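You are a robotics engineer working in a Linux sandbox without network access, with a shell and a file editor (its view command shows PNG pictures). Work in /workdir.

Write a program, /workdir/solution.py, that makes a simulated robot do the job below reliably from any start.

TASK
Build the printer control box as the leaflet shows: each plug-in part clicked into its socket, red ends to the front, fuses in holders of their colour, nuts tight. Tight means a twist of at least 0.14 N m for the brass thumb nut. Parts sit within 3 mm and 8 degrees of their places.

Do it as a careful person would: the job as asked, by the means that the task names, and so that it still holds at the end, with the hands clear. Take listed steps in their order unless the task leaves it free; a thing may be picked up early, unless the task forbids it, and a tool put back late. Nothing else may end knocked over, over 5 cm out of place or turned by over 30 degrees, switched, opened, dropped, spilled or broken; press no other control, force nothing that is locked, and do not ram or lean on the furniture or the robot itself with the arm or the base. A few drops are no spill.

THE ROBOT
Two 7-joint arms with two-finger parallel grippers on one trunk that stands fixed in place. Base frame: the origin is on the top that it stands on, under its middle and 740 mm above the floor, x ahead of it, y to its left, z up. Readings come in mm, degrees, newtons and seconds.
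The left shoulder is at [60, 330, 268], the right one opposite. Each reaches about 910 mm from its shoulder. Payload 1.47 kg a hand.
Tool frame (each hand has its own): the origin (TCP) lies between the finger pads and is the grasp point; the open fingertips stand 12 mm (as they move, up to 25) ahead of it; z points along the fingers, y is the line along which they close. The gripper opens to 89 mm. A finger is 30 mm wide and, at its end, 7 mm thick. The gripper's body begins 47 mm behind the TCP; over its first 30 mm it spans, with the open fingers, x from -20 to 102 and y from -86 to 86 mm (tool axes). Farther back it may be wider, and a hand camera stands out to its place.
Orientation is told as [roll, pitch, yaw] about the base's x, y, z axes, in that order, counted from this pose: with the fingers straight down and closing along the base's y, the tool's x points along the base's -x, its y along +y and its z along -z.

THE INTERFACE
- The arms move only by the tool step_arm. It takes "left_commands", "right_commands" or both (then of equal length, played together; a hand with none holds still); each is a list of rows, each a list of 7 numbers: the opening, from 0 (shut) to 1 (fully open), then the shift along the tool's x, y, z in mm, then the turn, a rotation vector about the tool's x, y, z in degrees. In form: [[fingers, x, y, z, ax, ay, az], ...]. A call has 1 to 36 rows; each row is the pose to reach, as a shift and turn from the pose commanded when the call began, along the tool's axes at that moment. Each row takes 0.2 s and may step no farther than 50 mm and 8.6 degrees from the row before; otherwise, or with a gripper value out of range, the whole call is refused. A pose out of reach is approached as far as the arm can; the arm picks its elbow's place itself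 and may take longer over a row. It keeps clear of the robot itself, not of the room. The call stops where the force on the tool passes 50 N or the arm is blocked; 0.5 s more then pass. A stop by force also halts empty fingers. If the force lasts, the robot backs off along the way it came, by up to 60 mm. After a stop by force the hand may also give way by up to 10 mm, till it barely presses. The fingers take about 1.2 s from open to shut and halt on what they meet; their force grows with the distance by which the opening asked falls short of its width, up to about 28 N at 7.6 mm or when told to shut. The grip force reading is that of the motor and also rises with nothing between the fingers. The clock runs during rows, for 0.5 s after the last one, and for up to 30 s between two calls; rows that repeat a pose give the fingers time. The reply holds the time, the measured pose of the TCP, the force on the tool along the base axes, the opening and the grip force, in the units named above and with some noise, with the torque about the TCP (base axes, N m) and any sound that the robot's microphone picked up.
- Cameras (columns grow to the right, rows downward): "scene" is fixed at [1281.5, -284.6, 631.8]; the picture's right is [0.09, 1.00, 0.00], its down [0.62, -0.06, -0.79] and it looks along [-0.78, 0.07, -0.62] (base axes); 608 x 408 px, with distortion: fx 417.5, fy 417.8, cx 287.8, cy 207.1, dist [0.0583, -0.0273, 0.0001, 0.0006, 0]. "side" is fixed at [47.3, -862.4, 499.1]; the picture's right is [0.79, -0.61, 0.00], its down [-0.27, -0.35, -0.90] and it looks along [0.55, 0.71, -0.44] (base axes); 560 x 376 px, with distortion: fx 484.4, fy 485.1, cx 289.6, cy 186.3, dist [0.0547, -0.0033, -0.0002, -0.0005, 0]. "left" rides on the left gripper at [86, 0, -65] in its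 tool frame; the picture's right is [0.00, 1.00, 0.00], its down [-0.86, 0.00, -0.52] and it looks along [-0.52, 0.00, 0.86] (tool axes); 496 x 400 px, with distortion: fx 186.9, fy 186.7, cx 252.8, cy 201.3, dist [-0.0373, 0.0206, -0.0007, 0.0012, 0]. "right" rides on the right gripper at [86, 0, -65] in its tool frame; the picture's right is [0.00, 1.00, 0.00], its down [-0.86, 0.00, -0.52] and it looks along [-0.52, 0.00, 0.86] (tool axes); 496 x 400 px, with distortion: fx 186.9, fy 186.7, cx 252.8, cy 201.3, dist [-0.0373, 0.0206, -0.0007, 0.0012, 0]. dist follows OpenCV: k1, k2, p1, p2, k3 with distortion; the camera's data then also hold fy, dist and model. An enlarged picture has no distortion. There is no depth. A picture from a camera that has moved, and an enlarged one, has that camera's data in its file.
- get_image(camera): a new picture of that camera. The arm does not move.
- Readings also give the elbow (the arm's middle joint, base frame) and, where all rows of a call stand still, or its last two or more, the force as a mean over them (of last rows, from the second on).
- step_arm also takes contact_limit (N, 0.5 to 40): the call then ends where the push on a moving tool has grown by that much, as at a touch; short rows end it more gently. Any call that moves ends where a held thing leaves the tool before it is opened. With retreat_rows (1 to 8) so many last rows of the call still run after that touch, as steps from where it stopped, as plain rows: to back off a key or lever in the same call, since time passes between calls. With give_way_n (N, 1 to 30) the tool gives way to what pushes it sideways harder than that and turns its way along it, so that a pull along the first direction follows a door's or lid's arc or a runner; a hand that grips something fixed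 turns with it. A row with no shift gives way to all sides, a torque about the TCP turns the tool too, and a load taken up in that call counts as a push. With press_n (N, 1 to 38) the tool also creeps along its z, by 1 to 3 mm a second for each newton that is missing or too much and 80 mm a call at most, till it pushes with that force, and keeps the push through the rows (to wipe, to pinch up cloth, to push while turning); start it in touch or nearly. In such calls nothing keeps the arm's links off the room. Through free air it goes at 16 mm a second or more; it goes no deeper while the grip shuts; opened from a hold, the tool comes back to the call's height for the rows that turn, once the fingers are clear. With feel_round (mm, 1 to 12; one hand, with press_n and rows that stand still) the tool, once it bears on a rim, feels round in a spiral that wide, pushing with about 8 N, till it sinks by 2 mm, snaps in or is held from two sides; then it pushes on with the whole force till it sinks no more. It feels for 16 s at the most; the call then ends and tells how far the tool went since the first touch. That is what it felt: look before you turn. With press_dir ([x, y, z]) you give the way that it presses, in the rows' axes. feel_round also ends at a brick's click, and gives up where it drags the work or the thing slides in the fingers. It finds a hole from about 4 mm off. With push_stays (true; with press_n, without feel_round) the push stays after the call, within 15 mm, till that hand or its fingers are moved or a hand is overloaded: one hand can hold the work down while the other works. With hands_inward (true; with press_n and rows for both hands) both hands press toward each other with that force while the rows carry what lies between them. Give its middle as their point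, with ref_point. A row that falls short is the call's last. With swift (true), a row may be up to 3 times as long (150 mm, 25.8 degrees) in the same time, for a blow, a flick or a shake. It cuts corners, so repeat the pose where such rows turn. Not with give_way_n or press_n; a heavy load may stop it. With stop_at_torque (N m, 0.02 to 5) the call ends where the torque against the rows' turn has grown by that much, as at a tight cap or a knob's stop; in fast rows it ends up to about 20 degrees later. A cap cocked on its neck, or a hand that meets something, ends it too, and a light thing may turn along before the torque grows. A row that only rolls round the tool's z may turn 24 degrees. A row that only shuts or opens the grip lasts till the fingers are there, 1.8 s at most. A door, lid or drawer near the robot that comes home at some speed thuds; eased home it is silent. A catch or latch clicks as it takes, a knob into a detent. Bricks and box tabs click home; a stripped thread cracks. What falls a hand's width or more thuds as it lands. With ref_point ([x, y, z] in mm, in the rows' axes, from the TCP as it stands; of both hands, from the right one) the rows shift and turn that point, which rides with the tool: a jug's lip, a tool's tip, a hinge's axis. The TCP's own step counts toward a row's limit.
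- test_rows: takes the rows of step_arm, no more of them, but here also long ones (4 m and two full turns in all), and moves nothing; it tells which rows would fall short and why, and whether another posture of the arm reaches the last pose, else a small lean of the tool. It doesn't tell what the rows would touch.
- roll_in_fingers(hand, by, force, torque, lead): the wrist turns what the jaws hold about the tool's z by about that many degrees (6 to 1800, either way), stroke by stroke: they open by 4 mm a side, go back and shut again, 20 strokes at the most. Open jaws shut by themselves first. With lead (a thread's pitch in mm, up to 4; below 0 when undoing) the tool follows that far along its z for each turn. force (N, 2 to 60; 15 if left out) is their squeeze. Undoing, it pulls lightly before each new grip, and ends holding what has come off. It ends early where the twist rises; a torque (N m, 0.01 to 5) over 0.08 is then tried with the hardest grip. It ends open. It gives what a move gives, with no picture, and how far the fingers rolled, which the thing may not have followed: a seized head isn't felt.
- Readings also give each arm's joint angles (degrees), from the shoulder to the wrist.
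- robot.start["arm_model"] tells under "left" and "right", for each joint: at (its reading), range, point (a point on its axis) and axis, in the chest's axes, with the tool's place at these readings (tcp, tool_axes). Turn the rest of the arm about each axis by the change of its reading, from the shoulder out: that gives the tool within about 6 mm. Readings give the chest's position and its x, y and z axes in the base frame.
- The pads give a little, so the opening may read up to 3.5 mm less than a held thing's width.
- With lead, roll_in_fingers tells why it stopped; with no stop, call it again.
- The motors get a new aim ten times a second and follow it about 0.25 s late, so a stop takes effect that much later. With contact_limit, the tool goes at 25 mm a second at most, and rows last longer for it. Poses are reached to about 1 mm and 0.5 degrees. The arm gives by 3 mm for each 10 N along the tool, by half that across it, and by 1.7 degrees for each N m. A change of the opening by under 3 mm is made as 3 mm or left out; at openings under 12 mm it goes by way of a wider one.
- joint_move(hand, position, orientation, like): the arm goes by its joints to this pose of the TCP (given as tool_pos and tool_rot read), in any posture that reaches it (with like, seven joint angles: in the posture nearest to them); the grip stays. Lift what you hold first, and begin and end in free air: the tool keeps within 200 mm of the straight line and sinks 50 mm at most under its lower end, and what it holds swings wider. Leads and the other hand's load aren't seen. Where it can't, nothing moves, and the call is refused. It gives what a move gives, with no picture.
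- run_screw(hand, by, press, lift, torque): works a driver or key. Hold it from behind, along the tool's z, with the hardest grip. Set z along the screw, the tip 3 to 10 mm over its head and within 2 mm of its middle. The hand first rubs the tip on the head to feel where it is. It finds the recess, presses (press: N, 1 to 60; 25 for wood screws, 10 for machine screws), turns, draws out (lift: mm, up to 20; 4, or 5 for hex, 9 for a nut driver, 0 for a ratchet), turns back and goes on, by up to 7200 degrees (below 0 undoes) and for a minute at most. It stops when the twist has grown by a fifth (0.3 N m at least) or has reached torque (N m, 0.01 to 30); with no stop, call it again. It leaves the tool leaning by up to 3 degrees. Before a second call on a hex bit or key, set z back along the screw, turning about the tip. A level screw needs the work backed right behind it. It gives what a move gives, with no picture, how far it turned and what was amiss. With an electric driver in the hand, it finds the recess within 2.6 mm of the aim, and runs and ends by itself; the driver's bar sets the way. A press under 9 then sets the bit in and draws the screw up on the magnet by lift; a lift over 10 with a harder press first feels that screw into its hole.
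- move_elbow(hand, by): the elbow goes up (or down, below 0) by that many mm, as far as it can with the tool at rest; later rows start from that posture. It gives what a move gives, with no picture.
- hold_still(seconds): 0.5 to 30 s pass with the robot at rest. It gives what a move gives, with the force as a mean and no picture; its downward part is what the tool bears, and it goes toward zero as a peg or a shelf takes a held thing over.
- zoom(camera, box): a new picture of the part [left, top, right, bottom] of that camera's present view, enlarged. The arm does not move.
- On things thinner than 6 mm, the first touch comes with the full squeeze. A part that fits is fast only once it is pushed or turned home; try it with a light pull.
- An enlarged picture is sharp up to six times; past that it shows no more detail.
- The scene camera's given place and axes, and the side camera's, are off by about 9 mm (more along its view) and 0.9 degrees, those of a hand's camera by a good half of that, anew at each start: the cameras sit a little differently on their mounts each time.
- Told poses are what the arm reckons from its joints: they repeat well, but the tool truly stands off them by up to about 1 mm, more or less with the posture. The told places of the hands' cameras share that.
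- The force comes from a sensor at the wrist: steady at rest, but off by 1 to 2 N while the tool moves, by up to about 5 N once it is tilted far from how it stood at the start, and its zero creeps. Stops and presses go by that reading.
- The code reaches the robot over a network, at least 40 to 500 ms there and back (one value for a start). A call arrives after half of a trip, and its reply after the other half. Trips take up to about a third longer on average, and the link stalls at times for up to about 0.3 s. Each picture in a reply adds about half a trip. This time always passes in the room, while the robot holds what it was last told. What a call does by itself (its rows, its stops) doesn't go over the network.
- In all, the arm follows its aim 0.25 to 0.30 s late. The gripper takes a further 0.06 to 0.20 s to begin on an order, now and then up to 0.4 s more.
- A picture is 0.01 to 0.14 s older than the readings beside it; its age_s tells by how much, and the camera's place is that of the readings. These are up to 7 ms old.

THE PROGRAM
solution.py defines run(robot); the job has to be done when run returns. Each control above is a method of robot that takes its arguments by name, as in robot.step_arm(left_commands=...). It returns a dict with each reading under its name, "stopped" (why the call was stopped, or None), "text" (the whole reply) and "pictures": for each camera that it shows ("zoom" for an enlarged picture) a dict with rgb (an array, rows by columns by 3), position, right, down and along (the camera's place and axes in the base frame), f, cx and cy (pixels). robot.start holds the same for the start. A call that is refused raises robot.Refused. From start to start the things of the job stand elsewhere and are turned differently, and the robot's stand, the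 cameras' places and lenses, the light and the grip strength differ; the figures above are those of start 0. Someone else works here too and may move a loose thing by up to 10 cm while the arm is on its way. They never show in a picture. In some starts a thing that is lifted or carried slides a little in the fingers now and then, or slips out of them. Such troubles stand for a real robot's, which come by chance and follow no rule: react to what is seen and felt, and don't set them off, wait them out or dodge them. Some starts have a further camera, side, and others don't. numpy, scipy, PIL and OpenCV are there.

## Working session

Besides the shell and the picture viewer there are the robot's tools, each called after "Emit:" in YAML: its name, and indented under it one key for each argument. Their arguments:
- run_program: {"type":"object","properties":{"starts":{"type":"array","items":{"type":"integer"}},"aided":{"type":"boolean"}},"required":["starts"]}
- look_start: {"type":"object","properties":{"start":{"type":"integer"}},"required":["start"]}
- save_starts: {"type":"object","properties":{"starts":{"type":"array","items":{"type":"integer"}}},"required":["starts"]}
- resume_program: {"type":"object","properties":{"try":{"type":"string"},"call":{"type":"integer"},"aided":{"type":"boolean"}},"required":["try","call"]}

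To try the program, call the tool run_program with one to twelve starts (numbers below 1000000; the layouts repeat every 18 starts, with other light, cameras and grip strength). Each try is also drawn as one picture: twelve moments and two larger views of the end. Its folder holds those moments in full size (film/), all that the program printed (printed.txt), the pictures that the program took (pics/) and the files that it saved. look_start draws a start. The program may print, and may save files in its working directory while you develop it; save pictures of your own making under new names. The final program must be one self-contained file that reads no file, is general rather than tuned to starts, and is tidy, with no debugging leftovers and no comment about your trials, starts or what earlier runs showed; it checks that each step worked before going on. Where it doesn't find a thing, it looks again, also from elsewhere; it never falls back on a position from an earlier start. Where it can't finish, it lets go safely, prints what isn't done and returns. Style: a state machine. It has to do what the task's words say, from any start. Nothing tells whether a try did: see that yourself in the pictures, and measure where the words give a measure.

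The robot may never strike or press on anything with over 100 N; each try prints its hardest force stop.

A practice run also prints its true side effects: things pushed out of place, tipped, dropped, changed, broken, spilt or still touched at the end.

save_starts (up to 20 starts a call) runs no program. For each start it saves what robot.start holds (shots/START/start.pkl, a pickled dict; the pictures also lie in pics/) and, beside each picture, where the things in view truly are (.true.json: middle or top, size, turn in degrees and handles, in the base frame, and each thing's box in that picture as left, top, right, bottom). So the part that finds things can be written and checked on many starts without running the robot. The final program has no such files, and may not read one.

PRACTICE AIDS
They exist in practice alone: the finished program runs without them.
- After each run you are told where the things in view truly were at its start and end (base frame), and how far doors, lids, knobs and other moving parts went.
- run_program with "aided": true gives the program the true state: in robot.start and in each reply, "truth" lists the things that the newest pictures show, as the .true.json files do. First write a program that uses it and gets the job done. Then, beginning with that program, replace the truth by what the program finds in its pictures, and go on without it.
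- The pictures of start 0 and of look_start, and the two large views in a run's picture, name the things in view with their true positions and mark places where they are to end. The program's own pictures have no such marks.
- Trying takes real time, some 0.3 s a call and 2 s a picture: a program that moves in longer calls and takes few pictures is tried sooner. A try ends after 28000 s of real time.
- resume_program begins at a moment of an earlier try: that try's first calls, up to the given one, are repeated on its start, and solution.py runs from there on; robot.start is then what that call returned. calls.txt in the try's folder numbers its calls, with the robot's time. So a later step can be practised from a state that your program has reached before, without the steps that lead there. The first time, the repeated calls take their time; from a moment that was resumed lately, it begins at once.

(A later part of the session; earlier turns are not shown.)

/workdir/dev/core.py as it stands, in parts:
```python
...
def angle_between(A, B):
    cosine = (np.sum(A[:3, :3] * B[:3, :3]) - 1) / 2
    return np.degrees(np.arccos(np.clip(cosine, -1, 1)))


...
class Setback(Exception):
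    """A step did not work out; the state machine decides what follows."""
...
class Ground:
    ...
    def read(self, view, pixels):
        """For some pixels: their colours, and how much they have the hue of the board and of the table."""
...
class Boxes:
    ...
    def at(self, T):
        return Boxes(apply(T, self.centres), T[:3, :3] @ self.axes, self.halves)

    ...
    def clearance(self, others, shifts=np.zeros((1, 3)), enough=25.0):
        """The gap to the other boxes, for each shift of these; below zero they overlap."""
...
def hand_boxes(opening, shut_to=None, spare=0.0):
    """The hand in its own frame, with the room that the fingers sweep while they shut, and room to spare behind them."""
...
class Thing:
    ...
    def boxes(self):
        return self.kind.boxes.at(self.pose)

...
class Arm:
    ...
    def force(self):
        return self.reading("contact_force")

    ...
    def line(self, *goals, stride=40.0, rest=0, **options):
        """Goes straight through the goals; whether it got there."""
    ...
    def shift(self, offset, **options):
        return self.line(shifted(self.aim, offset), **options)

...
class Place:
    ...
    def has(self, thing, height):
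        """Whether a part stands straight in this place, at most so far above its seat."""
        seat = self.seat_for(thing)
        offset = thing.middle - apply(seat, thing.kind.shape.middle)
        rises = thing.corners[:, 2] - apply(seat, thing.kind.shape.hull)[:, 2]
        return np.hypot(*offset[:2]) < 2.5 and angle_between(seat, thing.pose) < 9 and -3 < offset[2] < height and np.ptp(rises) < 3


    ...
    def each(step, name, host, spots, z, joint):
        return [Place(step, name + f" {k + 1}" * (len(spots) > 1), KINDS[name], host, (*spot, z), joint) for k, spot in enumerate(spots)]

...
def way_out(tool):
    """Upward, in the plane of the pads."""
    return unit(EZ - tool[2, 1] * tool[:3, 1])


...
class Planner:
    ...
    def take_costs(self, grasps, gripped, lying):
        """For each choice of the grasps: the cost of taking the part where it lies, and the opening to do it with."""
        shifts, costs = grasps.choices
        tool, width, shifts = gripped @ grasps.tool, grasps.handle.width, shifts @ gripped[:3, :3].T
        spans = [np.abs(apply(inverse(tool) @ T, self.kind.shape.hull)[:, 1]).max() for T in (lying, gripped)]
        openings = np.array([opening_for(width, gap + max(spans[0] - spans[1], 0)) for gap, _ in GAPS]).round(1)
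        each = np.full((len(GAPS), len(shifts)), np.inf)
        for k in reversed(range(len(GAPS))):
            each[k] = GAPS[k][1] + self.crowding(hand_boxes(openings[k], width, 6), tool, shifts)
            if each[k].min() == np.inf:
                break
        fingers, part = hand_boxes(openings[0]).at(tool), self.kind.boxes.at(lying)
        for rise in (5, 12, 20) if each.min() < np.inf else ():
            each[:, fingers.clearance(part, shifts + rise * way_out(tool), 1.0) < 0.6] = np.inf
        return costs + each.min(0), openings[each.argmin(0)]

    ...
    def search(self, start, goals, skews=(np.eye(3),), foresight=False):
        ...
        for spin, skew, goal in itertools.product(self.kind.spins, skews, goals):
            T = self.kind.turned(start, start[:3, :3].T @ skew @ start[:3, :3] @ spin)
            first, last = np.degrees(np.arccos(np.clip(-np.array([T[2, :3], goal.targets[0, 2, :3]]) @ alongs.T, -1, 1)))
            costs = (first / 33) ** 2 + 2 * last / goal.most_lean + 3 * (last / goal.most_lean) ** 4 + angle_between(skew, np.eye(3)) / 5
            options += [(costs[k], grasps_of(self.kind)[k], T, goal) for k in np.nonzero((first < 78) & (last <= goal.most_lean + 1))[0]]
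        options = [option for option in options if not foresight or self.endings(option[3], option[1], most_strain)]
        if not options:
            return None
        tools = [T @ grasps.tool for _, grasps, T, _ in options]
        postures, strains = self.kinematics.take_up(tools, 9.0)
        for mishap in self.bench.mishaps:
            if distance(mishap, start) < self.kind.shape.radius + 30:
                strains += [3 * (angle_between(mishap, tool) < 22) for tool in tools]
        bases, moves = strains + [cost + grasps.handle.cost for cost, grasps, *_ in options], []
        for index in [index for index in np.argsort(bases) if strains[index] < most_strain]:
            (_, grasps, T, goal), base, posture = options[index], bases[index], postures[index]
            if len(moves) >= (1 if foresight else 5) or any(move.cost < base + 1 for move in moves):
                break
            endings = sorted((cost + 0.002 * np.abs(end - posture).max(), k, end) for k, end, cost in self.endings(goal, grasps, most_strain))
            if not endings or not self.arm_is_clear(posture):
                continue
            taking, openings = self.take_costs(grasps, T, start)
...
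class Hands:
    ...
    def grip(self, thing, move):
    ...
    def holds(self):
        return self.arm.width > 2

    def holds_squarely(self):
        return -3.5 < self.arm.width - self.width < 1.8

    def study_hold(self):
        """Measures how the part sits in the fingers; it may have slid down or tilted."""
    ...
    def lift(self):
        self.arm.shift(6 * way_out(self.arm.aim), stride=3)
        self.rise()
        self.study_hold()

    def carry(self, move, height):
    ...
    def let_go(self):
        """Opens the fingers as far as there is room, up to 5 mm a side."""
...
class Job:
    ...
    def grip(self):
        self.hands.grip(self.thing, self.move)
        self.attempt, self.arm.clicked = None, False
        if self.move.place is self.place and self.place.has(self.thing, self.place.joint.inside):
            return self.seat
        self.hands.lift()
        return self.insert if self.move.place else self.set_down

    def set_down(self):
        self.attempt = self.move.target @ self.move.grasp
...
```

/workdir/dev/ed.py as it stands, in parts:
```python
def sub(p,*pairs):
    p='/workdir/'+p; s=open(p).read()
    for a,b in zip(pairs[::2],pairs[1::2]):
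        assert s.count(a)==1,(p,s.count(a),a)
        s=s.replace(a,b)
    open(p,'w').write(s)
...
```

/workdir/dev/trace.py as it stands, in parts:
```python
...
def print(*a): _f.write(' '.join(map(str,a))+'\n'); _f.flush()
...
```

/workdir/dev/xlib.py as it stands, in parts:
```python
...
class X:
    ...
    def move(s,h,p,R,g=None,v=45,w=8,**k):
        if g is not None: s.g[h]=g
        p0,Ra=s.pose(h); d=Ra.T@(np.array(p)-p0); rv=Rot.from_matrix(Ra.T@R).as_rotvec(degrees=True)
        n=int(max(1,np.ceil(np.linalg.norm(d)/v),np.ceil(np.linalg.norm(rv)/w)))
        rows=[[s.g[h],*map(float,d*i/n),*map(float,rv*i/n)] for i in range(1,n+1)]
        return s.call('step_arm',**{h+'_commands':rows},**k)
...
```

```bash
cd /workdir && cat dev/ed.py && PYTHONPATH=dev python3 - <<'EOF'
from ed import sub, cut
sub('n_plan','''        fingers, part = hand_boxes(openings[0]).at(tool), self.kind.boxes.at(lying)
        for rise in (5, 12, 20) if each.min() < np.inf else ():
            each[:, fingers.clearance(part, shifts + rise * way_out(tool), 1.0) < 0.6] = np.inf
''','''        if each.min() < np.inf:
            each += 6 * (hand_boxes(width, 0).at(tool).clearance(self.standing, shifts, 1.0) < 0)  # something else is between the pads
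            fingers, part = hand_boxes(openings[0]).at(tool), self.kind.boxes.at(lying)
            for rise in (5, 12, 20):
                each[:, fingers.clearance(part, shifts + rise * way_out(tool), 1.0) < 0.6] = np.inf
''')
sub('n_plan','''        tools = [T @ grasps.tool for _, grasps, T, _ in options]
''','''        tools = np.array([T @ grasps.tool for _, grasps, T, _ in options])
''')
sub('n_plan','''                strains += [3 * (angle_between(mishap, tool) < 22) for tool in tools]
''','''                alike = np.abs(np.sum(tools[:, :3, 1:3] * mishap[:3, 1:3], 1)) > 0.92  # in the closing line, and in the fingers' line
                strains += alike[:, 0] * (2 + 2.5 * alike[:, 1])
''')
sub('o_hands','''        self.arm.shift(6 * way_out(self.arm.aim), stride=3)
        self.rise()
        self.study_hold()
''','''        arm, start = self.arm, self.arm.aim
        arm.shift(6 * way_out(start), stride=3)
        self.rise()
        if self.holds() and not self.holds_squarely() and arm.force[2] < arm.idle_force[2] - 1.5:
            arm.line(start, stride=3, contact_limit=6)
            self.let_go()
            raise Setback("the fingers have caught hold of something heavier")
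        self.study_hold()
''')
sub('p_job','''        self.hands.grip(self.thing, self.move)
        self.attempt, self.arm.clicked = None, False
        if self.move.place is self.place and self.place.has(self.thing, self.place.joint.inside):
            return self.seat
        self.hands.lift()
        return self.insert if self.move.place else self.set_down
''','''        self.hands.grip(self.thing, self.move)
        self.arm.clicked = False
        in_place = self.move.place is self.place and self.place.has(self.thing, self.place.joint.inside)
        if not in_place:
            self.hands.lift()
        self.attempt = None
        return self.seat if in_place else self.insert if self.move.place else self.set_down
''')
EOF
cat dev/trace.py
```

```text
def sub(p,*pairs):
    p='/workdir/'+p; s=open(p).read()
    for a,b in zip(pairs[::2],pairs[1::2]):
        assert s.count(a)==1,(p,s.count(a),a)
        s=s.replace(a,b)
    open(p,'w').write(s)
def cut(p,a,b,new):
    p='/workdir/'+p; s=open(p).read(); i=s.index(a); j=s.index(b,i) if b else len(s)
    open(p,'w').write(s[:i]+new+s[j:])
import pickle, time, sys, traceback, re, os
_f=open('log.txt','w'); _pics=open('pics.pkl','wb'); _J=[]; _n=[0,0]
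os.makedirs('snap',exist_ok=True)
def print(*a): _f.write(' '.join(map(str,a))+'\n'); _f.flush()
def _r(v,n=1): return '('+' '.join(f'{x:.{n}f}' for x in v)+')'
def _K(T):
    b=_J[0].bench; return T if b is None else b.to_kit@T
def _P(T): T=_K(T); return _r(T[:3,3])+f' t{tilt_of(T):.0f} y{heading(T[:3,0]):.0f}'
def _D(A,B): d=inverse(A)@B; return _r(d[:3,3])+_r(turn_vector(d[:3,:3]))
_call=Arm.call
def call(self,control,**a):
    who=[f.name for f in traceback.extract_stack()[:-1] if f.name not in('run','w','play','line','shift','<module>','look')][-2:]
    try: r=_call(self,control,**a)
    except Setback as e: print('   REFUSED',e,self.joints,np.round(a.get('like',0))); raise
    _n[0]+=1
    if _n[0]>1700: raise RuntimeError("call cap")
    extra=[l for l in r['text'].split('\n') if not re.match(r'(left|right)[_ ]|time_s|chest|stops so far',l)]
    if control!='zoom':
        o={k:v for k,v in a.items() if k in('contact_limit','press_n','feel_round','torque','by','lead','give_way_n','stop_at_torque')}
        print(f'   #{_n[0]} {r["time_s"]:.0f}s','/'.join(who),control[:4],' '.join(f'{k[0]}{v:.3g}' for k,v in o.items()),_r(_K(self.tool)[:3,3]),'F'+_r(self.force),f'w{self.width}',re.sub(r'stopped in row (\d+) \(\w+ hand\): the force on the tool changed by[^|]*',r'TOUCH\1',' | '.join(extra))[:400])
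    return r
Arm.call=call
_look=Arm.look
def look(self,*a):
    v=_look(self,*a); who=[f.name for f in traceback.extract_stack()[:-1] if f.name!='w'][-1]; b=_J[0].bench
    pickle.dump(dict(self.readings['pictures']['zoom'],n=_n[1],tag=who,tool=self.tool,width=self.width,C=self.correction,truth=self.readings.get('truth'),K=b and b.kit,
        things=b and [(t.kind.name,t.pose,t is _J[0].thing) for t in b.things],ground=b and b.ground and (b.ground.grey,b.ground.board)),_pics); _pics.flush()
    print(f'   pic {_n[1]} {who}'); _n[1]+=1
    return v
Arm.look=look
def _truth(t):
    tr=[x for x in _J[0].arm.readings.get('truth') or [] if t.kind.name in x['name']]
    if not tr: return ''
    x=min(tr,key=lambda x:np.linalg.norm(x['centre']-t.middle)); return ' err'+_r(_J[0].bench.to_kit[:3,:3]@(t.middle-x['centre']))+f" tt{x.get('tilt',0):.0f}"
def _wrap(cls,name,before,after):
    f=getattr(cls,name)
    def w(self,*a,**k):
        b=before(self,*a) if before else None; r=f(self,*a,**k); s=after(self,b,r,*a)
        if s: print(' ',name,s)
        return r
    w.__name__=name; setattr(cls,name,w)
_wrap(Hands,'refind',lambda s,t,*a:t.pose,lambda s,b,r,t,*a:f'{r} {t.score:.2f} d{_D(b,t.pose)} {_P(t.pose)}{_truth(t)}')
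_wrap(Hands,'study_hold',lambda s,*a:s.grasp,lambda s,b,r,*a:f'{s.held.score:.2f} d(tool){_r(apply(inverse(s.grasp),s.held.kind.shape.middle)-apply(inverse(b),s.held.kind.shape.middle))}{_r(turn_vector((inverse(s.grasp)@b)[:3,:3]))} w{s.arm.width}{_truth(s.held)}')
_wrap(Hands,'refind_host',lambda s,p:p.carrier.pose,lambda s,b,r,p:f'{p.carrier.score:.2f} d{_D(b,p.carrier.pose)} {_P(p.carrier.pose)}{_truth(p.carrier)}')
_wrap(Hands,'insert',lambda *a:_n[0],lambda s,b,r,p:f'{r} calls {_n[0]-b} off{_r((s.arm.tool-p.seat_for(s.held)@s.grasp)[:3,3]@s.arm.tool[:3,:3]*(1,1,-1))}')
_wrap(Job,'plan',None,lambda s,b,r:(m:=s.move) and f'w{m.width:.0f} open{m.opening:.0f} {lean_of(m.start@m.grasp):.0f}/{lean_of(m.target@m.grasp):.0f} c{m.cost:.1f} -> {m.place.name if m.place else _P(m.target)}')
_wrap(Job,'inspect',None,lambda s,b,r,*a:s.thing and f'{s.thing.score:.2f} {_P(s.thing.pose)}{_truth(s.thing)}')
_wrap(Bench,'discover',lambda s,*a:list(s.things),lambda s,b,r,*a:' '.join(f'{t.kind.name[:3]}{_r(apply(s.to_kit,t.middle)[:2],0)}{t.score:.2f}' for t in s.things if t not in b) or 'nothing')
class _Pk(pickle.Pickler):
    def persistent_id(s,o):
        if isinstance(o,Kind): return ('kind',o.name)
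        if o is _J[0].robot: return ('robot',)
        if isinstance(o,type) and globals().get(o.__name__) is o and o.__module__==Job.__module__: return ('cls',o.__name__)
def _chosen(s,b,r):
    with open(f'snap/{_n[0]}.pkl','wb') as f:
        keep=s.arm.readings; s.arm.readings={k:v for k,v in keep.items() if k!='pictures'}; _Pk(f).dump(s); s.arm.readings=keep
    print(f'== {s.place and s.place.name} call {_n[0]} t {s.arm.readings["time_s"]:.0f} cpu {time.process_time():.0f}')
_wrap(Job,'choose',None,_chosen)
_wrap(Job,'set_up',None,lambda s,b,r,k,c:f'{_r(k[:3,3])} y{heading(k[:3,0]):.2f} C{_D(np.eye(4),c)}')
def run(robot):
    job=Job(robot)
    if 'SNAP' in globals():
        import io,base64,zlib
        class U(pickle.Unpickler):
            def persistent_load(s,p): return robot if p[0]=='robot' else globals()[p[1]] if p[0]=='cls' else {**KINDS,'box':BOX,'fuse holders':HOLDERS}[p[1]]
        old=U(io.BytesIO(zlib.decompress(base64.b64decode(SNAP)))).load(); _n[0]=SNAP_CALL
        job.__dict__.update(old.__dict__); job.arm.readings.update(robot.start); job.find_box=job.choose
        fresh=leaflet_places(job.bench.box)
        for a,b in zip(fresh,job.bench.places): a.part=b.part
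        job.bench.places=fresh; job.hands=Hands(job.arm,job.bench)
    _J.append(job)
    try: experiment(job) if 'experiment' in globals() else job.run()
    except Exception: print(traceback.format_exc())
    print('END',job.arm.readings['time_s'],'cpu',time.process_time(),'MB',__import__('resource').getrusage(0).ru_maxrss//1000)Traceback (most recent call last):
  File "<stdin>", line 2, in <module>
  File "/workdir/dev/ed.py", line 2, in sub
    p='/workdir/'+p; s=open(p).read()
                       ~~~~^^^
FileNotFoundError: [Errno 2] No such file or directory: '/workdir/n_plan'
```

```bash
cd /workdir && PYTHONPATH=dev python3 - <<'EOF'
from ed import sub, cut
sub('src/n_plan.py','''        fingers, part = hand_boxes(openings[0]).at(tool), self.kind.boxes.at(lying)
        for rise in (5, 12, 20) if each.min() < np.inf else ():
            each[:, fingers.clearance(part, shifts + rise * way_out(tool), 1.0) < 0.6] = np.inf
''','''        if each.min() < np.inf:
            each += 6 * (hand_boxes(width, 0).at(tool).clearance(self.standing, shifts, 1.0) < 0)  # something else is between the pads
            fingers, part = hand_boxes(openings[0]).at(tool), self.kind.boxes.at(lying)
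            for rise in (5, 12, 20):
                each[:, fingers.clearance(part, shifts + rise * way_out(tool), 1.0) < 0.6] = np.inf
''','''        tools = [T @ grasps.tool for _, grasps, T, _ in options]
''','''        tools = np.array([T @ grasps.tool for _, grasps, T, _ in options])
''','''                strains += [3 * (angle_between(mishap, tool) < 22) for tool in tools]
''','''                alike = np.abs(np.sum(tools[:, :3, 1:3] * mishap[:3, 1:3], 1)) > 0.92  # in the closing line, and in the fingers' line
                strains += alike[:, 0] * (2 + 2.5 * alike[:, 1])
''')
sub('src/o_hands.py','''        self.arm.shift(6 * way_out(self.arm.aim), stride=3)
        self.rise()
        self.study_hold()
''','''        arm, start = self.arm, self.arm.aim
        arm.shift(6 * way_out(start), stride=3)
        self.rise()
        if self.holds() and not self.holds_squarely() and arm.force[2] < arm.idle_force[2] - 1.5:
            arm.line(start, stride=3, contact_limit=6)
            self.let_go()
            raise Setback("the fingers have caught hold of something heavier")
        self.study_hold()
''')
sub('src/p_job.py','''        self.hands.grip(self.thing, self.move)
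        self.attempt, self.arm.clicked = None, False
        if self.move.place is self.place and self.place.has(self.thing, self.place.joint.inside):
            return self.seat
        self.hands.lift()
        return self.insert if self.move.place else self.set_down
''','''        self.hands.grip(self.thing, self.move)
        self.arm.clicked = False
        in_place = self.move.place is self.place and self.place.has(self.thing, self.place.joint.inside)
        if not in_place:
            self.hands.lift()
        self.attempt = None
        return self.seat if in_place else self.insert if self.move.place else self.set_down
''')
EOF
python3 dev/build.py dev/trace.py; ls runs/027_start202/snap | sort -n | tr '\n' ' '; grep -n "terminal" runs/027_start202/log.txt | head -12 | cut -c1-150; grep -B3 -m1 "no grasp reaches" runs/027_start202/log.txt | cut -c1-150
```

```text
67.pkl 125.pkl 142.pkl 201.pkl 281.pkl 360.pkl 387.pkl 462.pkl 563.pkl 579.pkl 638.pkl 722.pkl 782.pkl 834.pkl 890.pkl 972.pkl 984.pkl 1000.pkl 1014.pkl 1028.pkl 1042.pkl 1056.pkl 1070.pkl 1084.pkl 1098.pkl 1112.pkl 1126.pkl 945:== terminal 1 call 782 t 1197 cpu 132
952:  plan w12 open22 5/5 c3.9 -> terminal 1
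969:DROP terminal 1
972:terminal 1: the part has slipped out of the fingers
1006:== terminal 1 call 834 t 1247 cpu 159
1048:  plan w15 open25 0/0 c1.6 -> terminal 1
1076:== terminal 2 call 890 t 1362 cpu 162
1146:  plan w12 open22 0/0 c4.3 -> terminal 2
1177:== terminal 3 call 972 t 1496 cpu 172
1191:terminal 3: no grasp reaches the part
1192:== terminal 3 call 984 t 1517 cpu 221
1210:terminal 3: no grasp reaches the part
   #983 1517s go_to_any/travel step  (-76.5 -6.8 72.8) F(-0.6 -0.2 -0.1) w88.9 
   pic 308 close_views
  inspect 0.54 (-77.3 1.5 12.3) t90 y10 err(-1.0 0.6 0.6) tt90
terminal 3: no grasp reaches the part
```

```bash
cd /workdir && cat > dev/lint.py <<'EOF'
import ast,re,sys,collections
s=open('/workdir/dev/core.py').read(); t=ast.parse(s)
loads=collections.Counter()
for n in ast.walk(t):
    if isinstance(n,ast.Name) and isinstance(n.ctx,ast.Load): loads[n.id]+=1
    if isinstance(n,ast.Attribute) and isinstance(n.ctx,ast.Load): loads[n.attr]+=1
for n in ast.walk(t):
    if isinstance(n,(ast.Import,ast.ImportFrom)):
        for a in n.names:
            if not loads[a.asname or a.name]: print('unused import',a.name)
    if isinstance(n,(ast.FunctionDef,ast.ClassDef)) and not loads[n.name] and not n.name.startswith('__'): print('unused def',n.name)
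    if isinstance(n,ast.Attribute) and isinstance(n.ctx,ast.Store) and not loads[n.attr]: print('unused attr',n.attr)
    if isinstance(n,ast.FunctionDef):
        used={m.id for m in ast.walk(n) if isinstance(m,ast.Name) and isinstance(m.ctx,ast.Load)}
        for a in n.args.args:
            if a.arg not in used and a.arg!='self': print('unused arg',n.name,a.arg)
        for m in ast.walk(n):
            if isinstance(m,ast.Name) and isinstance(m.ctx,ast.Store) and m.id not in used and m.id!='_': print('unused var',n.name,m.id)
for n in t.body:
    if isinstance(n,ast.Assign):
        for m in ast.walk(n):
            if isinstance(m,ast.Name) and isinstance(m.ctx,ast.Store) and not loads[m.id]: print('unused const',m.id)
L=[len(l) for l in s.split('\n')]
print(len(L),'lines; >120:',sum(l>120 for l in L),'>130:',sum(l>130 for l in L),'>140:',sum(l>140 for l in L),'max',max(L),'triple blanks',len(re.findall(r'\n\n\n\n',s)))
EOF
python3 dev/lint.py; python3 -c "import black" ; python3 -c "import yapf"; python3 -c "import autopep8"; cat dev/build.py; (OMP_NUM_THREADS=1 timeout 550 python3 dev/mock.py 1 4 | tail -12 | cut -c1-200)
```

```text
unused def lean_of
unused attr edge_solid
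2400 lines; >120: 112 >130: 49 >140: 12 max 150 triple blanks 0
import glob,sys
def build(upto='z',out=None,extra=()):
    s=''.join(open(f).read() for f in sorted(glob.glob('/workdir/src/*.py')) if f.split('/')[-1][0]<=upto)
    s=s.rstrip('\n')+'\n'+''.join('\n\n'+open(f).read() for f in extra)
    if out: open(out,'w').write(s)
    return s
if __name__=='__main__':
    build('z','/workdir/dev/core.py'); build('z','/workdir/solution.py',sys.argv[1:])
L1: moves 39 The control box is built. | END 1841.676965454939 cpu 106.350518436 MB 178
L4: moves 33 The control box is built. | END 1604.3076705033661 cpu 39.776020564 MB 179Traceback (most recent call last):
  File "<string>", line 1, in <module>
    import black
ModuleNotFoundError: No module named 'black'
Traceback (most recent call last):
  File "<string>", line 1, in <module>
    import yapf
ModuleNotFoundError: No module named 'yapf'
Traceback (most recent call last):
  File "<string>", line 1, in <module>
    import autopep8
ModuleNotFoundError: No module named 'autopep8'
```

Emit:
run_program:
  starts: [216,217,220,221,225,229,231,232,234,238,241,251]
  aided: true

```text
start 216: the program ran to its end; ended at 2141 s after 1186 calls; force stops 0; side effects: none; picture: runs/028_start216/film.png
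truly, at the start (base frame, mm): green mainboard middle [332.0, -96.0, 22.0], turned -2.0 degrees; cable grommet middle [464.0, -117.0, 14.0], turned 2.0 degrees; cable grommet middle [496.0, -316.0, 14.0], turned 134.0 degrees; control box lid middle [782.0, -116.0, 25.0], turned -2.0 degrees; stepper driver middle [198.0, -90.0, 11.0], turned 69.0 degrees; stepper driver middle [262.0, -249.0, 11.0], turned 11.0 degrees; stepper driver middle [260.0, -345.0, -1.0], turned 137.0 degrees; stepper driver middle [562.0, -306.0, 11.0], turned 90.0 degrees; stepper driver middle [390.0, -199.0, 14.0], turned -2.0 degrees; terminal block middle [175.0, -200.0, 9.0], turned -14.0 degrees; terminal block middle [353.0, -320.0, 9.0], turned -44.0 degrees; terminal block middle [360.0, -201.0, 9.0], turned 61.0 degrees; red fuse middle [665.0, -281.0, 13.0], turned -2.0 degrees; yellow fuse middle [715.0, -283.0, 13.0], turned -2.0 degrees; wifi module middle [748.0, -332.0, 12.0], turned 45.0 degrees; blue relay middle [914.0, -277.0, 1.0], turned -97.0 degrees
truly, at the end (base frame, mm): green mainboard middle [533.0, -210.0, 24.0], turned -3.0 degrees; cable grommet middle [444.0, -219.0, 38.0], turned -2.0 degrees; cable grommet middle [622.0, -202.0, 38.0], turned 177.0 degrees; control box lid middle [534.0, -210.0, 41.0], turned -2.0 degrees; stepper driver middle [534.0, -183.0, 26.0], turned -3.0 degrees; stepper driver middle [580.0, -185.0, 26.0], turned -3.0 degrees; stepper driver middle [511.0, -182.0, 26.0], turned -3.0 degrees; stepper driver middle [488.0, -181.0, 26.0], turned -3.0 degrees; terminal block middle [512.0, -242.0, 26.0], turned -3.0 degrees; terminal block middle [488.0, -241.0, 26.0], turned -3.0 degrees; terminal block middle [536.0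, -243.0, 26.0], turned -2.0 degrees; red fuse middle [561.0, -242.0, 26.0], turned -3.0 degrees; yellow fuse middle [579.0, -243.0, 25.0], turned -3.0 degrees; wifi module middle [487.0, -211.0, 24.0], turned -2.0 degrees; blue relay middle [577.0, -215.0, 26.0], turned 177.0 degrees; case fan middle [534.0, -210.0, 62.0], turned -2.0 degrees

start 217: the program ran to its end; ended at 2060 s after 1189 calls; force stops 0; side effects: none; picture: runs/028_start217/film.png
truly, at the start (base frame, mm): green mainboard middle [346.0, -116.0, 27.0], turned -9.0 degrees; cable grommet middle [500.0, -79.0, 19.0], turned 46.0 degrees; cable grommet middle [478.0, -157.0, 19.0], turned -45.0 degrees; control box lid middle [790.0, -185.0, 29.0], turned -9.0 degrees; stepper driver middle [206.0, -291.0, 15.0], turned 141.0 degrees; stepper driver middle [176.0, -181.0, 15.0], turned -94.0 degrees; stepper driver middle [129.0, -215.0, 3.0], turned 81.0 degrees; stepper driver middle [346.0, -217.0, 19.0], turned -9.0 degrees; stepper driver middle [408.0, -234.0, 15.0], turned -31.0 degrees; terminal block middle [204.0, -96.0, 14.0], turned -16.0 degrees; terminal block middle [414.0, -340.0, 14.0], turned -105.0 degrees; terminal block middle [339.0, -316.0, 14.0], turned 163.0 degrees; red fuse middle [577.0, -340.0, 11.0], turned 42.0 degrees; yellow fuse middle [705.0, -344.0, 18.0], turned -9.0 degrees; wifi module middle [856.0, -474.0, 5.0], turned 56.0 degrees; blue relay middle [808.0, -411.0, 16.0], turned -71.0 degrees
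truly, at the end (base frame, mm): green mainboard middle [532.0, -251.0, 29.0], turned -9.0 degrees; cable grommet middle [621.0, -253.0, 43.0], turned -9.0 degrees; cable grommet middle [442.0, -248.0, 43.0], turned -9.0 degrees; control box lid middle [533.0, -250.0, 46.0], turned -9.0 degrees; stepper driver middle [513.0, -221.0, 31.0], turned -9.0 degrees; stepper driver middle [559.0, -228.0, 31.0], turned -9.0 degrees; stepper driver middle [582.0, -231.0, 31.0], turned -9.0 degrees; stepper driver middle [491.0, -217.0, 31.0], turned -9.0 degrees; stepper driver middle [536.0, -224.0, 31.0], turned -9.0 degrees; terminal block middle [508.0, -281.0, 31.0], turned -9.0 degrees; terminal block middle [484.0, -277.0, 31.0], turned -9.0 degrees; terminal block middle [532.0, -284.0, 31.0], turned -9.0 degrees; red fuse middle [556.0, -286.0, 30.0], turned -9.0 degrees; yellow fuse middle [575.0, -289.0, 30.0], turned -9.0 degrees; wifi module middle [486.0, -246.0, 29.0], turned -9.0 degrees; blue relay middle [575.0, -260.0, 31.0], turned 171.0 degrees

start 220: the program ran to its end; ended at 1996 s after 1062 calls; force stops 0; side effects: none; picture: runs/028_start220/film.png
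truly, at the start (base frame, mm): green mainboard middle [349.0, -110.0, 27.0], turned -5.0 degrees; cable grommet middle [518.0, -80.0, 19.0], turned 123.0 degrees; cable grommet middle [552.0, -347.0, 19.0], turned 175.0 degrees; control box lid middle [851.0, -103.0, 29.0], turned -101.0 degrees; stepper driver middle [265.0, -303.0, 15.0], turned -54.0 degrees; stepper driver middle [239.0, -251.0, 15.0], turned -110.0 degrees; stepper driver middle [245.0, -361.0, 3.0], turned 156.0 degrees; stepper driver middle [420.0, -293.0, 15.0], turned -154.0 degrees; stepper driver middle [376.0, -254.0, 15.0], turned -122.0 degrees; terminal block middle [164.0, -232.0, 2.0], turned 163.0 degrees; terminal block middle [341.0, -280.0, 18.0], turned -5.0 degrees; terminal block middle [466.0, -304.0, 14.0], turned 49.0 degrees; red fuse middle [675.0, -306.0, 18.0], turned -5.0 degrees; yellow fuse middle [725.0, -310.0, 18.0], turned -5.0 degrees; wifi module middle [900.0, -255.0, 16.0], turned -80.0 degrees; blue relay middle [850.0, -243.0, 15.0], turned -35.0 degrees
truly, at the end (base frame, mm): green mainboard middle [546.0, -231.0, 29.0], turned -5.0 degrees; cable grommet middle [457.0, -235.0, 43.0], turned 175.0 degrees; cable grommet middle [635.0, -226.0, 43.0], turned 175.0 degrees; control box lid middle [546.0, -230.0, 45.0], turned 175.0 degrees; stepper driver middle [525.0, -202.0, 31.0], turned -5.0 degrees; stepper driver middle [502.0, -200.0, 31.0], turned -5.0 degrees; stepper driver middle [594.0, -208.0, 31.0], turned -5.0 degrees; stepper driver middle [548.0, -204.0, 31.0], turned -5.0 degrees; stepper driver middle [571.0, -206.0, 31.0], turned -5.0 degrees; terminal block middle [548.0, -264.0, 30.0], turned -5.0 degrees; terminal block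 middle [500.0, -260.0, 30.0], turned -5.0 degrees; terminal block middle [524.0, -262.0, 30.0], turned -5.0 degrees; red fuse middle [572.0, -264.0, 30.0], turned -5.0 degrees; yellow fuse middle [591.0, -266.0, 30.0], turned -5.0 degrees; wifi module middle [500.0, -230.0, 28.0], turned -5.0 degrees; blue relay middle [589.0, -238.0, 31.0], turned 175.0 degrees

start 221: the program ran to its end; ended at 2297 s after 1144 calls; force stops 0; side effects: none; picture: runs/028_start221/film.png
truly, at the start (base frame, mm): green mainboard middle [713.0, 66.0, 21.0], turned 177.0 degrees; cable grommet middle [453.0, 25.0, 13.0], turned 126.0 degrees; cable grommet middle [435.0, 298.0, 13.0], turned -156.0 degrees; control box lid middle [263.0, 91.0, 24.0], turned 177.0 degrees; stepper driver middle [856.0, 234.0, 10.0], turned 101.0 degrees; stepper driver middle [745.0, 278.0, 10.0], turned 16.0 degrees; stepper driver middle [878.0, 156.0, 10.0], turned -31.0 degrees; stepper driver middle [629.0, 204.0, 10.0], turned -177.0 degrees; stepper driver middle [678.0, 207.0, 10.0], turned 53.0 degrees; terminal block middle [841.0, 145.0, 9.0], turned 90.0 degrees; terminal block middle [639.0, 303.0, 9.0], turned -51.0 degrees; terminal block middle [669.0, 239.0, 13.0], turned 177.0 degrees; red fuse middle [383.0, 254.0, 12.0], turned 177.0 degrees; yellow fuse middle [333.0, 257.0, 12.0], turned 177.0 degrees; wifi module middle [185.0, 230.0, 11.0], turned -99.0 degrees; blue relay middle [249.0, 226.0, 10.0], turned -90.0 degrees
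truly, at the end (base frame, mm): green mainboard middle [514.0, 182.0, 23.0], turned 177.0 degrees; cable grommet middle [424.0, 175.0, 37.0], turned 177.0 degrees; cable grommet middle [602.0, 189.0, 37.0], turned 177.0 degrees; control box lid middle [514.0, 182.0, 40.0], turned 177.0 degrees; stepper driver middle [535.0, 154.0, 25.0], turned 177.0 degrees; stepper driver middle [490.0, 157.0, 25.0], turned 177.0 degrees; stepper driver middle [467.0, 158.0, 25.0], turned 177.0 degrees; stepper driver middle [513.0, 156.0, 25.0], turned 177.0 degrees; stepper driver middle [558.0, 153.0, 25.0], turned 177.0 degrees; terminal block middle [535.0, 215.0, 25.0], turned 177.0 degrees; terminal block middle [511.0, 216.0, 25.0], turned 177.0 degrees; terminal block middle [559.0, 213.0, 25.0], turned 177.0 degrees; red fuse middle [487.0, 215.0, 24.0], turned 177.0 degrees; yellow fuse middle [468.0, 216.0, 24.0], turned 177.0 degrees; wifi module middle [560.0, 183.0, 23.0], turned 177.0 degrees; blue relay middle [470.0, 188.0, 25.0], turned -3.0 degrees

start 225: the program ran to its end; ended at 2067 s after 1139 calls; force stops 0; side effects: none; picture: runs/028_start225/film.png
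truly, at the start (base frame, mm): green mainboard middle [353.0, -97.0, 31.0], turned -4.0 degrees; cable grommet middle [496.0, -132.0, 23.0], turned 21.0 degrees; cable grommet middle [708.0, -148.0, 23.0], turned 13.0 degrees; control box lid middle [878.0, -68.0, 27.0], turned -5.0 degrees; stepper driver middle [217.0, -207.0, 19.0], turned 15.0 degrees; stepper driver middle [250.0, -147.0, 19.0], turned -16.0 degrees; stepper driver middle [251.0, -336.0, 7.0], turned 2.0 degrees; stepper driver middle [390.0, -230.0, 19.0], turned -68.0 degrees; stepper driver middle [427.0, -255.0, 19.0], turned 113.0 degrees; terminal block middle [187.0, -268.0, 18.0], turned -44.0 degrees; terminal block middle [381.0, -368.0, 6.0], turned -111.0 degrees; terminal block middle [439.0, -301.0, 18.0], turned -124.0 degrees; red fuse middle [679.0, -293.0, 22.0], turned -4.0 degrees; yellow fuse middle [729.0, -297.0, 22.0], turned -4.0 degrees; wifi module middle [835.0, -390.0, 9.0], turned 8.0 degrees; blue relay middle [873.0, -396.0, 7.0], turned 60.0 degrees
truly, at the end (base frame, mm): green mainboard middle [550.0, -218.0, 33.0], turned -5.0 degrees; cable grommet middle [461.0, -223.0, 47.0], turned -4.0 degrees; cable grommet middle [639.0, -213.0, 47.0], turned -5.0 degrees; control box lid middle [550.0, -217.0, 49.0], turned -5.0 degrees; stepper driver middle [552.0, -191.0, 35.0], turned -4.0 degrees; stepper driver middle [575.0, -193.0, 35.0], turned -4.0 degrees; stepper driver middle [598.0, -195.0, 35.0], turned -5.0 degrees; stepper driver middle [506.0, -188.0, 35.0], turned -4.0 degrees; stepper driver middle [529.0, -189.0, 35.0], turned -5.0 degrees; terminal block middle [528.0, -249.0, 34.0], turned -4.0 degrees; terminal block middle [552.0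, -251.0, 34.0], turned -4.0 degrees; terminal block middle [504.0, -248.0, 34.0], turned -5.0 degrees; red fuse middle [576.0, -251.0, 34.0], turned -3.0 degrees; yellow fuse middle [595.0, -252.0, 34.0], turned -5.0 degrees; wifi module middle [504.0, -217.0, 33.0], turned -4.0 degrees; blue relay middle [593.0, -224.0, 35.0], turned 176.0 degrees

start 229: the program ran to its end; ended at 2199 s after 1198 calls; force stops 0; side effects: none; picture: runs/028_start229/film.png
truly, at the start (base frame, mm): green mainboard middle [739.0, 124.0, 27.0], turned -177.0 degrees; cable grommet middle [557.0, 66.0, 19.0], turned -31.0 degrees; cable grommet middle [389.0, 96.0, 19.0], turned -153.0 degrees; control box lid middle [186.0, 82.0, 24.0], turned -77.0 degrees; stepper driver middle [731.0, 354.0, 16.0], turned 137.0 degrees; stepper driver middle [840.0, 328.0, 16.0], turned 63.0 degrees; stepper driver middle [809.0, 238.0, 16.0], turned -32.0 degrees; stepper driver middle [603.0, 310.0, 16.0], turned 155.0 degrees; stepper driver middle [645.0, 210.0, 16.0], turned 108.0 degrees; terminal block middle [862.0, 279.0, 14.0], turned 151.0 degrees; terminal block middle [653.0, 323.0, 14.0], turned -11.0 degrees; terminal block middle [711.0, 227.0, 14.0], turned 19.0 degrees; red fuse middle [389.0, 273.0, 18.0], turned -177.0 degrees; yellow fuse middle [339.0, 270.0, 18.0], turned -177.0 degrees; wifi module middle [261.0, 284.0, 17.0], turned -37.0 degrees; blue relay middle [205.0, 321.0, 16.0], turned -63.0 degrees
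truly, at the end (base frame, mm): green mainboard middle [528.0, 217.0, 29.0], turned -177.0 degrees; cable grommet middle [440.0, 200.0, 43.0], turned 3.0 degrees; cable grommet middle [616.0, 234.0, 43.0], turned -177.0 degrees; control box lid middle [528.0, 217.0, 46.0], turned 3.0 degrees; stepper driver middle [484.0, 188.0, 31.0], turned -177.0 degrees; stepper driver middle [530.0, 190.0, 31.0], turned -177.0 degrees; stepper driver middle [576.0, 193.0, 31.0], turned -177.0 degrees; stepper driver middle [553.0, 191.0, 31.0], turned -177.0 degrees; stepper driver middle [507.0, 189.0, 31.0], turned -177.0 degrees; terminal block middle [570.0, 252.0, 31.0], turned -177.0 degrees; terminal block middle [522.0, 250.0, 31.0], turned -177.0 degrees; terminal block middle [546.0, 251.0, 31.0], turned -177.0 degrees; red fuse middle [498.0, 246.0, 30.0], turned -177.0 degrees; yellow fuse middle [479.0, 245.0, 30.0], turned -177.0 degrees; wifi module middle [574.0, 222.0, 29.0], turned -177.0 degrees; blue relay middle [484.0, 218.0, 31.0], turned 3.0 degrees

start 231: the program ran to its end; ended at 2036 s after 1126 calls; force stops 0; side effects: none; picture: runs/028_start231/film.png
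truly, at the start (base frame, mm): green mainboard middle [334.0, -116.0, 25.0], turned -8.0 degrees; cable grommet middle [672.0, -103.0, 17.0], turned -48.0 degrees; cable grommet middle [452.0, -150.0, 17.0], turned -103.0 degrees; control box lid middle [879.0, -168.0, 22.0], turned -92.0 degrees; stepper driver middle [175.0, -288.0, 14.0], turned 37.0 degrees; stepper driver middle [173.0, -138.0, 14.0], turned 41.0 degrees; stepper driver middle [239.0, -359.0, 2.0], turned 118.0 degrees; stepper driver middle [419.0, -326.0, 14.0], turned -152.0 degrees; stepper driver middle [381.0, -224.0, 17.0], turned -8.0 degrees; terminal block middle [292.0, -254.0, 12.0], turned -83.0 degrees; terminal block middle [301.0, -346.0, 12.0], turned -177.0 degrees; terminal block middle [362.0, -292.0, 17.0], turned -8.0 degrees; red fuse middle [647.0, -333.0, 16.0], turned -8.0 degrees; yellow fuse middle [696.0, -340.0, 16.0], turned -8.0 degrees; wifi module middle [822.0, -387.0, 15.0], turned -24.0 degrees; blue relay middle [785.0, -439.0, 2.0], turned 39.0 degrees
truly, at the end (base frame, mm): green mainboard middle [522.0, -249.0, 27.0], turned -8.0 degrees; cable grommet middle [612.0, -250.0, 41.0], turned -8.0 degrees; cable grommet middle [434.0, -248.0, 41.0], turned 172.0 degrees; control box lid middle [523.0, -249.0, 44.0], turned -8.0 degrees; stepper driver middle [504.0, -220.0, 29.0], turned -9.0 degrees; stepper driver middle [549.0, -226.0, 29.0], turned -8.0 degrees; stepper driver middle [572.0, -230.0, 29.0], turned -8.0 degrees; stepper driver middle [526.0, -223.0, 29.0], turned -8.0 degrees; stepper driver middle [481.0, -216.0, 29.0], turned -8.0 degrees; terminal block middle [522.0, -283.0, 29.0], turned -8.0 degrees; terminal block middle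 [499.0, -279.0, 29.0], turned -9.0 degrees; terminal block middle [475.0, -276.0, 29.0], turned -8.0 degrees; red fuse middle [547.0, -284.0, 28.0], turned -9.0 degrees; yellow fuse middle [565.0, -287.0, 28.0], turned -9.0 degrees; wifi module middle [476.0, -246.0, 27.0], turned -8.0 degrees; blue relay middle [565.0, -259.0, 29.0], turned 172.0 degrees

start 232: the program ran to its end; ended at 2240 s after 1118 calls; force stops 0; side effects: none; picture: runs/028_start232/film.png
truly, at the start (base frame, mm): green mainboard middle [364.0, -137.0, 30.0], turned -15.0 degrees; cable grommet middle [429.0, -364.0, 21.0], turned 71.0 degrees; cable grommet middle [559.0, -188.0, 21.0], turned -131.0 degrees; control box lid middle [799.0, -253.0, 32.0], turned -15.0 degrees; stepper driver middle [212.0, -306.0, 18.0], turned -75.0 degrees; stepper driver middle [182.0, -191.0, 18.0], turned 1.0 degrees; stepper driver middle [264.0, -235.0, 18.0], turned -78.0 degrees; stepper driver middle [354.0, -238.0, 22.0], turned -15.0 degrees; stepper driver middle [470.0, -363.0, 18.0], turned 161.0 degrees; terminal block middle [150.0, -247.0, 5.0], turned -106.0 degrees; terminal block middle [371.0, -399.0, 6.0], turned 163.0 degrees; terminal block middle [394.0, -320.0, 17.0], turned 54.0 degrees; red fuse middle [624.0, -393.0, 13.0], turned 123.0 degrees; yellow fuse middle [697.0, -402.0, 21.0], turned -15.0 degrees; wifi module middle [801.0, -524.0, 7.0], turned 23.0 degrees; blue relay middle [876.0, -386.0, 18.0], turned 63.0 degrees
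truly, at the end (base frame, mm): green mainboard middle [535.0, -291.0, 32.0], turned -15.0 degrees; cable grommet middle [624.0, -303.0, 45.0], turned 165.0 degrees; cable grommet middle [447.0, -280.0, 45.0], turned 165.0 degrees; control box lid middle [536.0, -291.0, 48.0], turned -15.0 degrees; stepper driver middle [520.0, -259.0, 34.0], turned -15.0 degrees; stepper driver middle [587.0, -277.0, 34.0], turned -15.0 degrees; stepper driver middle [565.0, -271.0, 34.0], turned -15.0 degrees; stepper driver middle [498.0, -253.0, 34.0], turned -15.0 degrees; stepper driver middle [542.0, -265.0, 34.0], turned -15.0 degrees; terminal block middle [532.0, -324.0, 33.0], turned -15.0 degrees; terminal block middle [508.0, -318.0, 33.0], turned -15.0 degrees; terminal block middle [485.0, -312.0, 33.0], turned -15.0 degrees; red fuse middle [555.0, -328.0, 33.0], turned -15.0 degrees; yellow fuse middle [574.0, -333.0, 33.0], turned -15.0 degrees; wifi module middle [490.0, -282.0, 31.0], turned -15.0 degrees; blue relay middle [577.0, -305.0, 34.0], turned 165.0 degrees

start 234: the program ran to its end; ended at 2036 s after 1086 calls; force stops 0; side effects: none; picture: runs/028_start234/film.png
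truly, at the start (base frame, mm): green mainboard middle [332.0, -96.0, 26.0], turned -2.0 degrees; cable grommet middle [464.0, -117.0, 17.0], turned 2.0 degrees; cable grommet middle [496.0, -316.0, 17.0], turned 134.0 degrees; control box lid middle [782.0, -116.0, 28.0], turned -2.0 degrees; stepper driver middle [198.0, -90.0, 14.0], turned 69.0 degrees; stepper driver middle [262.0, -249.0, 14.0], turned 11.0 degrees; stepper driver middle [260.0, -345.0, 2.0], turned 137.0 degrees; stepper driver middle [562.0, -306.0, 14.0], turned 90.0 degrees; stepper driver middle [390.0, -199.0, 18.0], turned -2.0 degrees; terminal block middle [175.0, -200.0, 13.0], turned -14.0 degrees; terminal block middle [353.0, -320.0, 13.0], turned -44.0 degrees; terminal block middle [360.0, -201.0, 13.0], turned 61.0 degrees; red fuse middle [665.0, -281.0, 17.0], turned -2.0 degrees; yellow fuse middle [715.0, -283.0, 17.0], turned -2.0 degrees; wifi module middle [748.0, -332.0, 15.0], turned 45.0 degrees; blue relay middle [914.0, -277.0, 4.0], turned -97.0 degrees
truly, at the end (base frame, mm): green mainboard middle [533.0, -210.0, 28.0], turned -3.0 degrees; cable grommet middle [444.0, -218.0, 41.0], turned -2.0 degrees; cable grommet middle [622.0, -202.0, 41.0], turned 177.0 degrees; control box lid middle [534.0, -209.0, 44.0], turned -3.0 degrees; stepper driver middle [557.0, -184.0, 30.0], turned -3.0 degrees; stepper driver middle [534.0, -183.0, 30.0], turned -3.0 degrees; stepper driver middle [580.0, -185.0, 30.0], turned -2.0 degrees; stepper driver middle [511.0, -182.0, 30.0], turned -3.0 degrees; stepper driver middle [488.0, -181.0, 30.0], turned -3.0 degrees; terminal block middle [512.0, -242.0, 29.0], turned -3.0 degrees; terminal block middle [488.0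, -241.0, 29.0], turned -3.0 degrees; terminal block middle [536.0, -243.0, 29.0], turned -3.0 degrees; red fuse middle [561.0, -242.0, 29.0], turned -3.0 degrees; yellow fuse middle [579.0, -243.0, 29.0], turned -2.0 degrees; wifi module middle [487.0, -211.0, 27.0], turned -2.0 degrees; blue relay middle [577.0, -215.0, 30.0], turned 178.0 degrees

start 238: the program ran to its end; ended at 2223 s after 1150 calls; force stops 0; side effects: none; picture: runs/028_start238/film.png
truly, at the start (base frame, mm): green mainboard middle [349.0, -110.0, 28.0], turned -5.0 degrees; cable grommet middle [518.0, -80.0, 20.0], turned 123.0 degrees; cable grommet middle [552.0, -347.0, 20.0], turned 175.0 degrees; control box lid middle [850.0, -104.0, 30.0], turned -101.0 degrees; stepper driver middle [265.0, -303.0, 16.0], turned -54.0 degrees; stepper driver middle [239.0, -251.0, 16.0], turned -110.0 degrees; stepper driver middle [245.0, -361.0, 4.0], turned 156.0 degrees; stepper driver middle [420.0, -293.0, 16.0], turned -154.0 degrees; stepper driver middle [376.0, -254.0, 16.0], turned -122.0 degrees; terminal block middle [164.0, -232.0, 3.0], turned 163.0 degrees; terminal block middle [341.0, -280.0, 19.0], turned -5.0 degrees; terminal block middle [466.0, -304.0, 15.0], turned 49.0 degrees; red fuse middle [675.0, -306.0, 19.0], turned -5.0 degrees; yellow fuse middle [725.0, -310.0, 19.0], turned -5.0 degrees; wifi module middle [900.0, -255.0, 18.0], turned -80.0 degrees; blue relay middle [850.0, -243.0, 16.0], turned -35.0 degrees
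truly, at the end (base frame, mm): green mainboard middle [546.0, -231.0, 30.0], turned -5.0 degrees; cable grommet middle [457.0, -235.0, 44.0], turned 175.0 degrees; cable grommet middle [635.0, -226.0, 44.0], turned 175.0 degrees; control box lid middle [547.0, -231.0, 46.0], turned 175.0 degrees; stepper driver middle [525.0, -202.0, 32.0], turned -5.0 degrees; stepper driver middle [502.0, -200.0, 32.0], turned -5.0 degrees; stepper driver middle [594.0, -208.0, 32.0], turned -5.0 degrees; stepper driver middle [548.0, -204.0, 32.0], turned -5.0 degrees; stepper driver middle [571.0, -206.0, 32.0], turned -5.0 degrees; terminal block middle [548.0, -264.0, 31.0], turned -5.0 degrees; terminal block middle [500.0, -260.0, 31.0], turned -5.0 degrees; terminal block middle [524.0, -262.0, 31.0], turned -5.0 degrees; red fuse middle [572.0, -264.0, 31.0], turned -5.0 degrees; yellow fuse middle [591.0, -266.0, 31.0], turned -5.0 degrees; wifi module middle [500.0, -230.0, 30.0], turned -5.0 degrees; blue relay middle [589.0, -238.0, 32.0], turned 175.0 degrees

start 241: the program ran to its end; ended at 2358 s after 1304 calls; force stops 0; side effects: none; picture: runs/028_start241/film.png
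truly, at the start (base frame, mm): green mainboard middle [340.0, -152.0, 23.0], turned -13.0 degrees; cable grommet middle [465.0, -149.0, 14.0], turned 178.0 degrees; cable grommet middle [586.0, -151.0, 14.0], turned -133.0 degrees; control box lid middle [854.0, -263.0, 25.0], turned -99.0 degrees; stepper driver middle [244.0, -380.0, 4.0], turned -104.0 degrees; stepper driver middle [129.0, -250.0, 1.0], turned 143.0 degrees; stepper driver middle [236.0, -170.0, 11.0], turned -42.0 degrees; stepper driver middle [365.0, -313.0, 11.0], turned -108.0 degrees; stepper driver middle [405.0, -266.0, 11.0], turned 78.0 degrees; terminal block middle [207.0, -299.0, 10.0], turned 178.0 degrees; terminal block middle [480.0, -416.0, 10.0], turned 170.0 degrees; terminal block middle [378.0, -345.0, 10.0], turned 163.0 degrees; red fuse middle [640.0, -416.0, 6.0], turned -170.0 degrees; yellow fuse middle [679.0, -408.0, 14.0], turned -13.0 degrees; wifi module middle [714.0, -498.0, 3.0], turned -65.0 degrees; blue relay middle [833.0, -492.0, 11.0], turned -56.0 degrees
truly, at the end (base frame, mm): green mainboard middle [514.0, -301.0, 25.0], turned -14.0 degrees; cable grommet middle [426.0, -292.0, 38.0], turned 166.0 degrees; cable grommet middle [603.0, -311.0, 38.0], turned 166.0 degrees; control box lid middle [515.0, -302.0, 41.0], turned -14.0 degrees; stepper driver middle [543.0, -281.0, 27.0], turned -14.0 degrees; stepper driver middle [498.0, -270.0, 27.0], turned -14.0 degrees; stepper driver middle [521.0, -275.0, 27.0], turned -14.0 degrees; stepper driver middle [476.0, -264.0, 27.0], turned -14.0 degrees; terminal block middle [465.0, -323.0, 26.0], turned -14.0 degrees; terminal block middle [511.0, -335.0, 26.0], turned -14.0 degrees; terminal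 block middle [488.0, -329.0, 26.0], turned -14.0 degrees; red fuse middle [535.0, -338.0, 26.0], turned -13.0 degrees; yellow fuse middle [554.0, -343.0, 26.0], turned -14.0 degrees; wifi module middle [469.0, -293.0, 24.0], turned -14.0 degrees; blue relay middle [556.0, -315.0, 27.0], turned -13.0 degrees; case fan middle [515.0, -302.0, 62.0], turned -104.0 degrees

start 251: the program ran to its end; ended at 3003 s after 1670 calls; force stops 5, the hardest at 95 N; side effects: none; picture: runs/028_start251/film.png
truly, at the start (base frame, mm): green mainboard middle [747.0, 220.0, 28.0], turned -170.0 degrees; cable grommet middle [605.0, 214.0, 20.0], turned 114.0 degrees; cable grommet middle [444.0, 358.0, 20.0], turned 171.0 degrees; control box lid middle [253.0, 135.0, 30.0], turned 173.0 degrees; stepper driver middle [767.0, 484.0, 7.0], turned 134.0 degrees; stepper driver middle [818.0, 380.0, 16.0], turned -137.0 degrees; stepper driver middle [900.0, 278.0, 16.0], turned -23.0 degrees; stepper driver middle [661.0, 298.0, 16.0], turned 29.0 degrees; stepper driver middle [686.0, 355.0, 16.0], turned 108.0 degrees; terminal block middle [738.0, 478.0, 3.0], turned -32.0 degrees; terminal block middle [670.0, 438.0, 15.0], turned -39.0 degrees; terminal block middle [690.0, 401.0, 15.0], turned -155.0 degrees; red fuse middle [398.0, 311.0, 12.0], turned -156.0 degrees; yellow fuse middle [333.0, 316.0, 19.0], turned -170.0 degrees; wifi module middle [165.0, 294.0, 18.0], turned 71.0 degrees; blue relay middle [253.0, 310.0, 16.0], turned 160.0 degrees
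truly, at the end (base frame, mm): green mainboard middle [527.0, 286.0, 30.0], turned -169.0 degrees; cable grommet middle [611.0, 314.0, 44.0], turned -169.0 degrees; cable grommet middle [441.0, 258.0, 44.0], turned -169.0 degrees; control box lid middle [527.0, 285.0, 46.0], turned -169.0 degrees; stepper driver middle [509.0, 256.0, 32.0], turned -169.0 degrees; stepper driver middle [577.0, 268.0, 32.0], turned -170.0 degrees; stepper driver middle [487.0, 251.0, 32.0], turned -169.0 degrees; stepper driver middle [554.0, 264.0, 32.0], turned -170.0 degrees; stepper driver middle [532.0, 260.0, 32.0], turned -169.0 degrees; terminal block middle [516.0, 318.0, 31.0], turned -169.0 degrees; terminal block middle [539.0, 322.0, 31.0], turned -170.0 degrees; terminal block middle [563.0, 327.0, 31.0], turned -169.0 degrees; red fuse middle [493.0, 311.0, 31.0], turned 11.0 degrees; yellow fuse middle [474.0, 308.0, 31.0], turned -169.0 degrees; wifi module middle [572.0, 297.0, 30.0], turned -169.0 degrees; blue relay middle [483.0, 281.0, 32.0], turned 10.0 degrees
```

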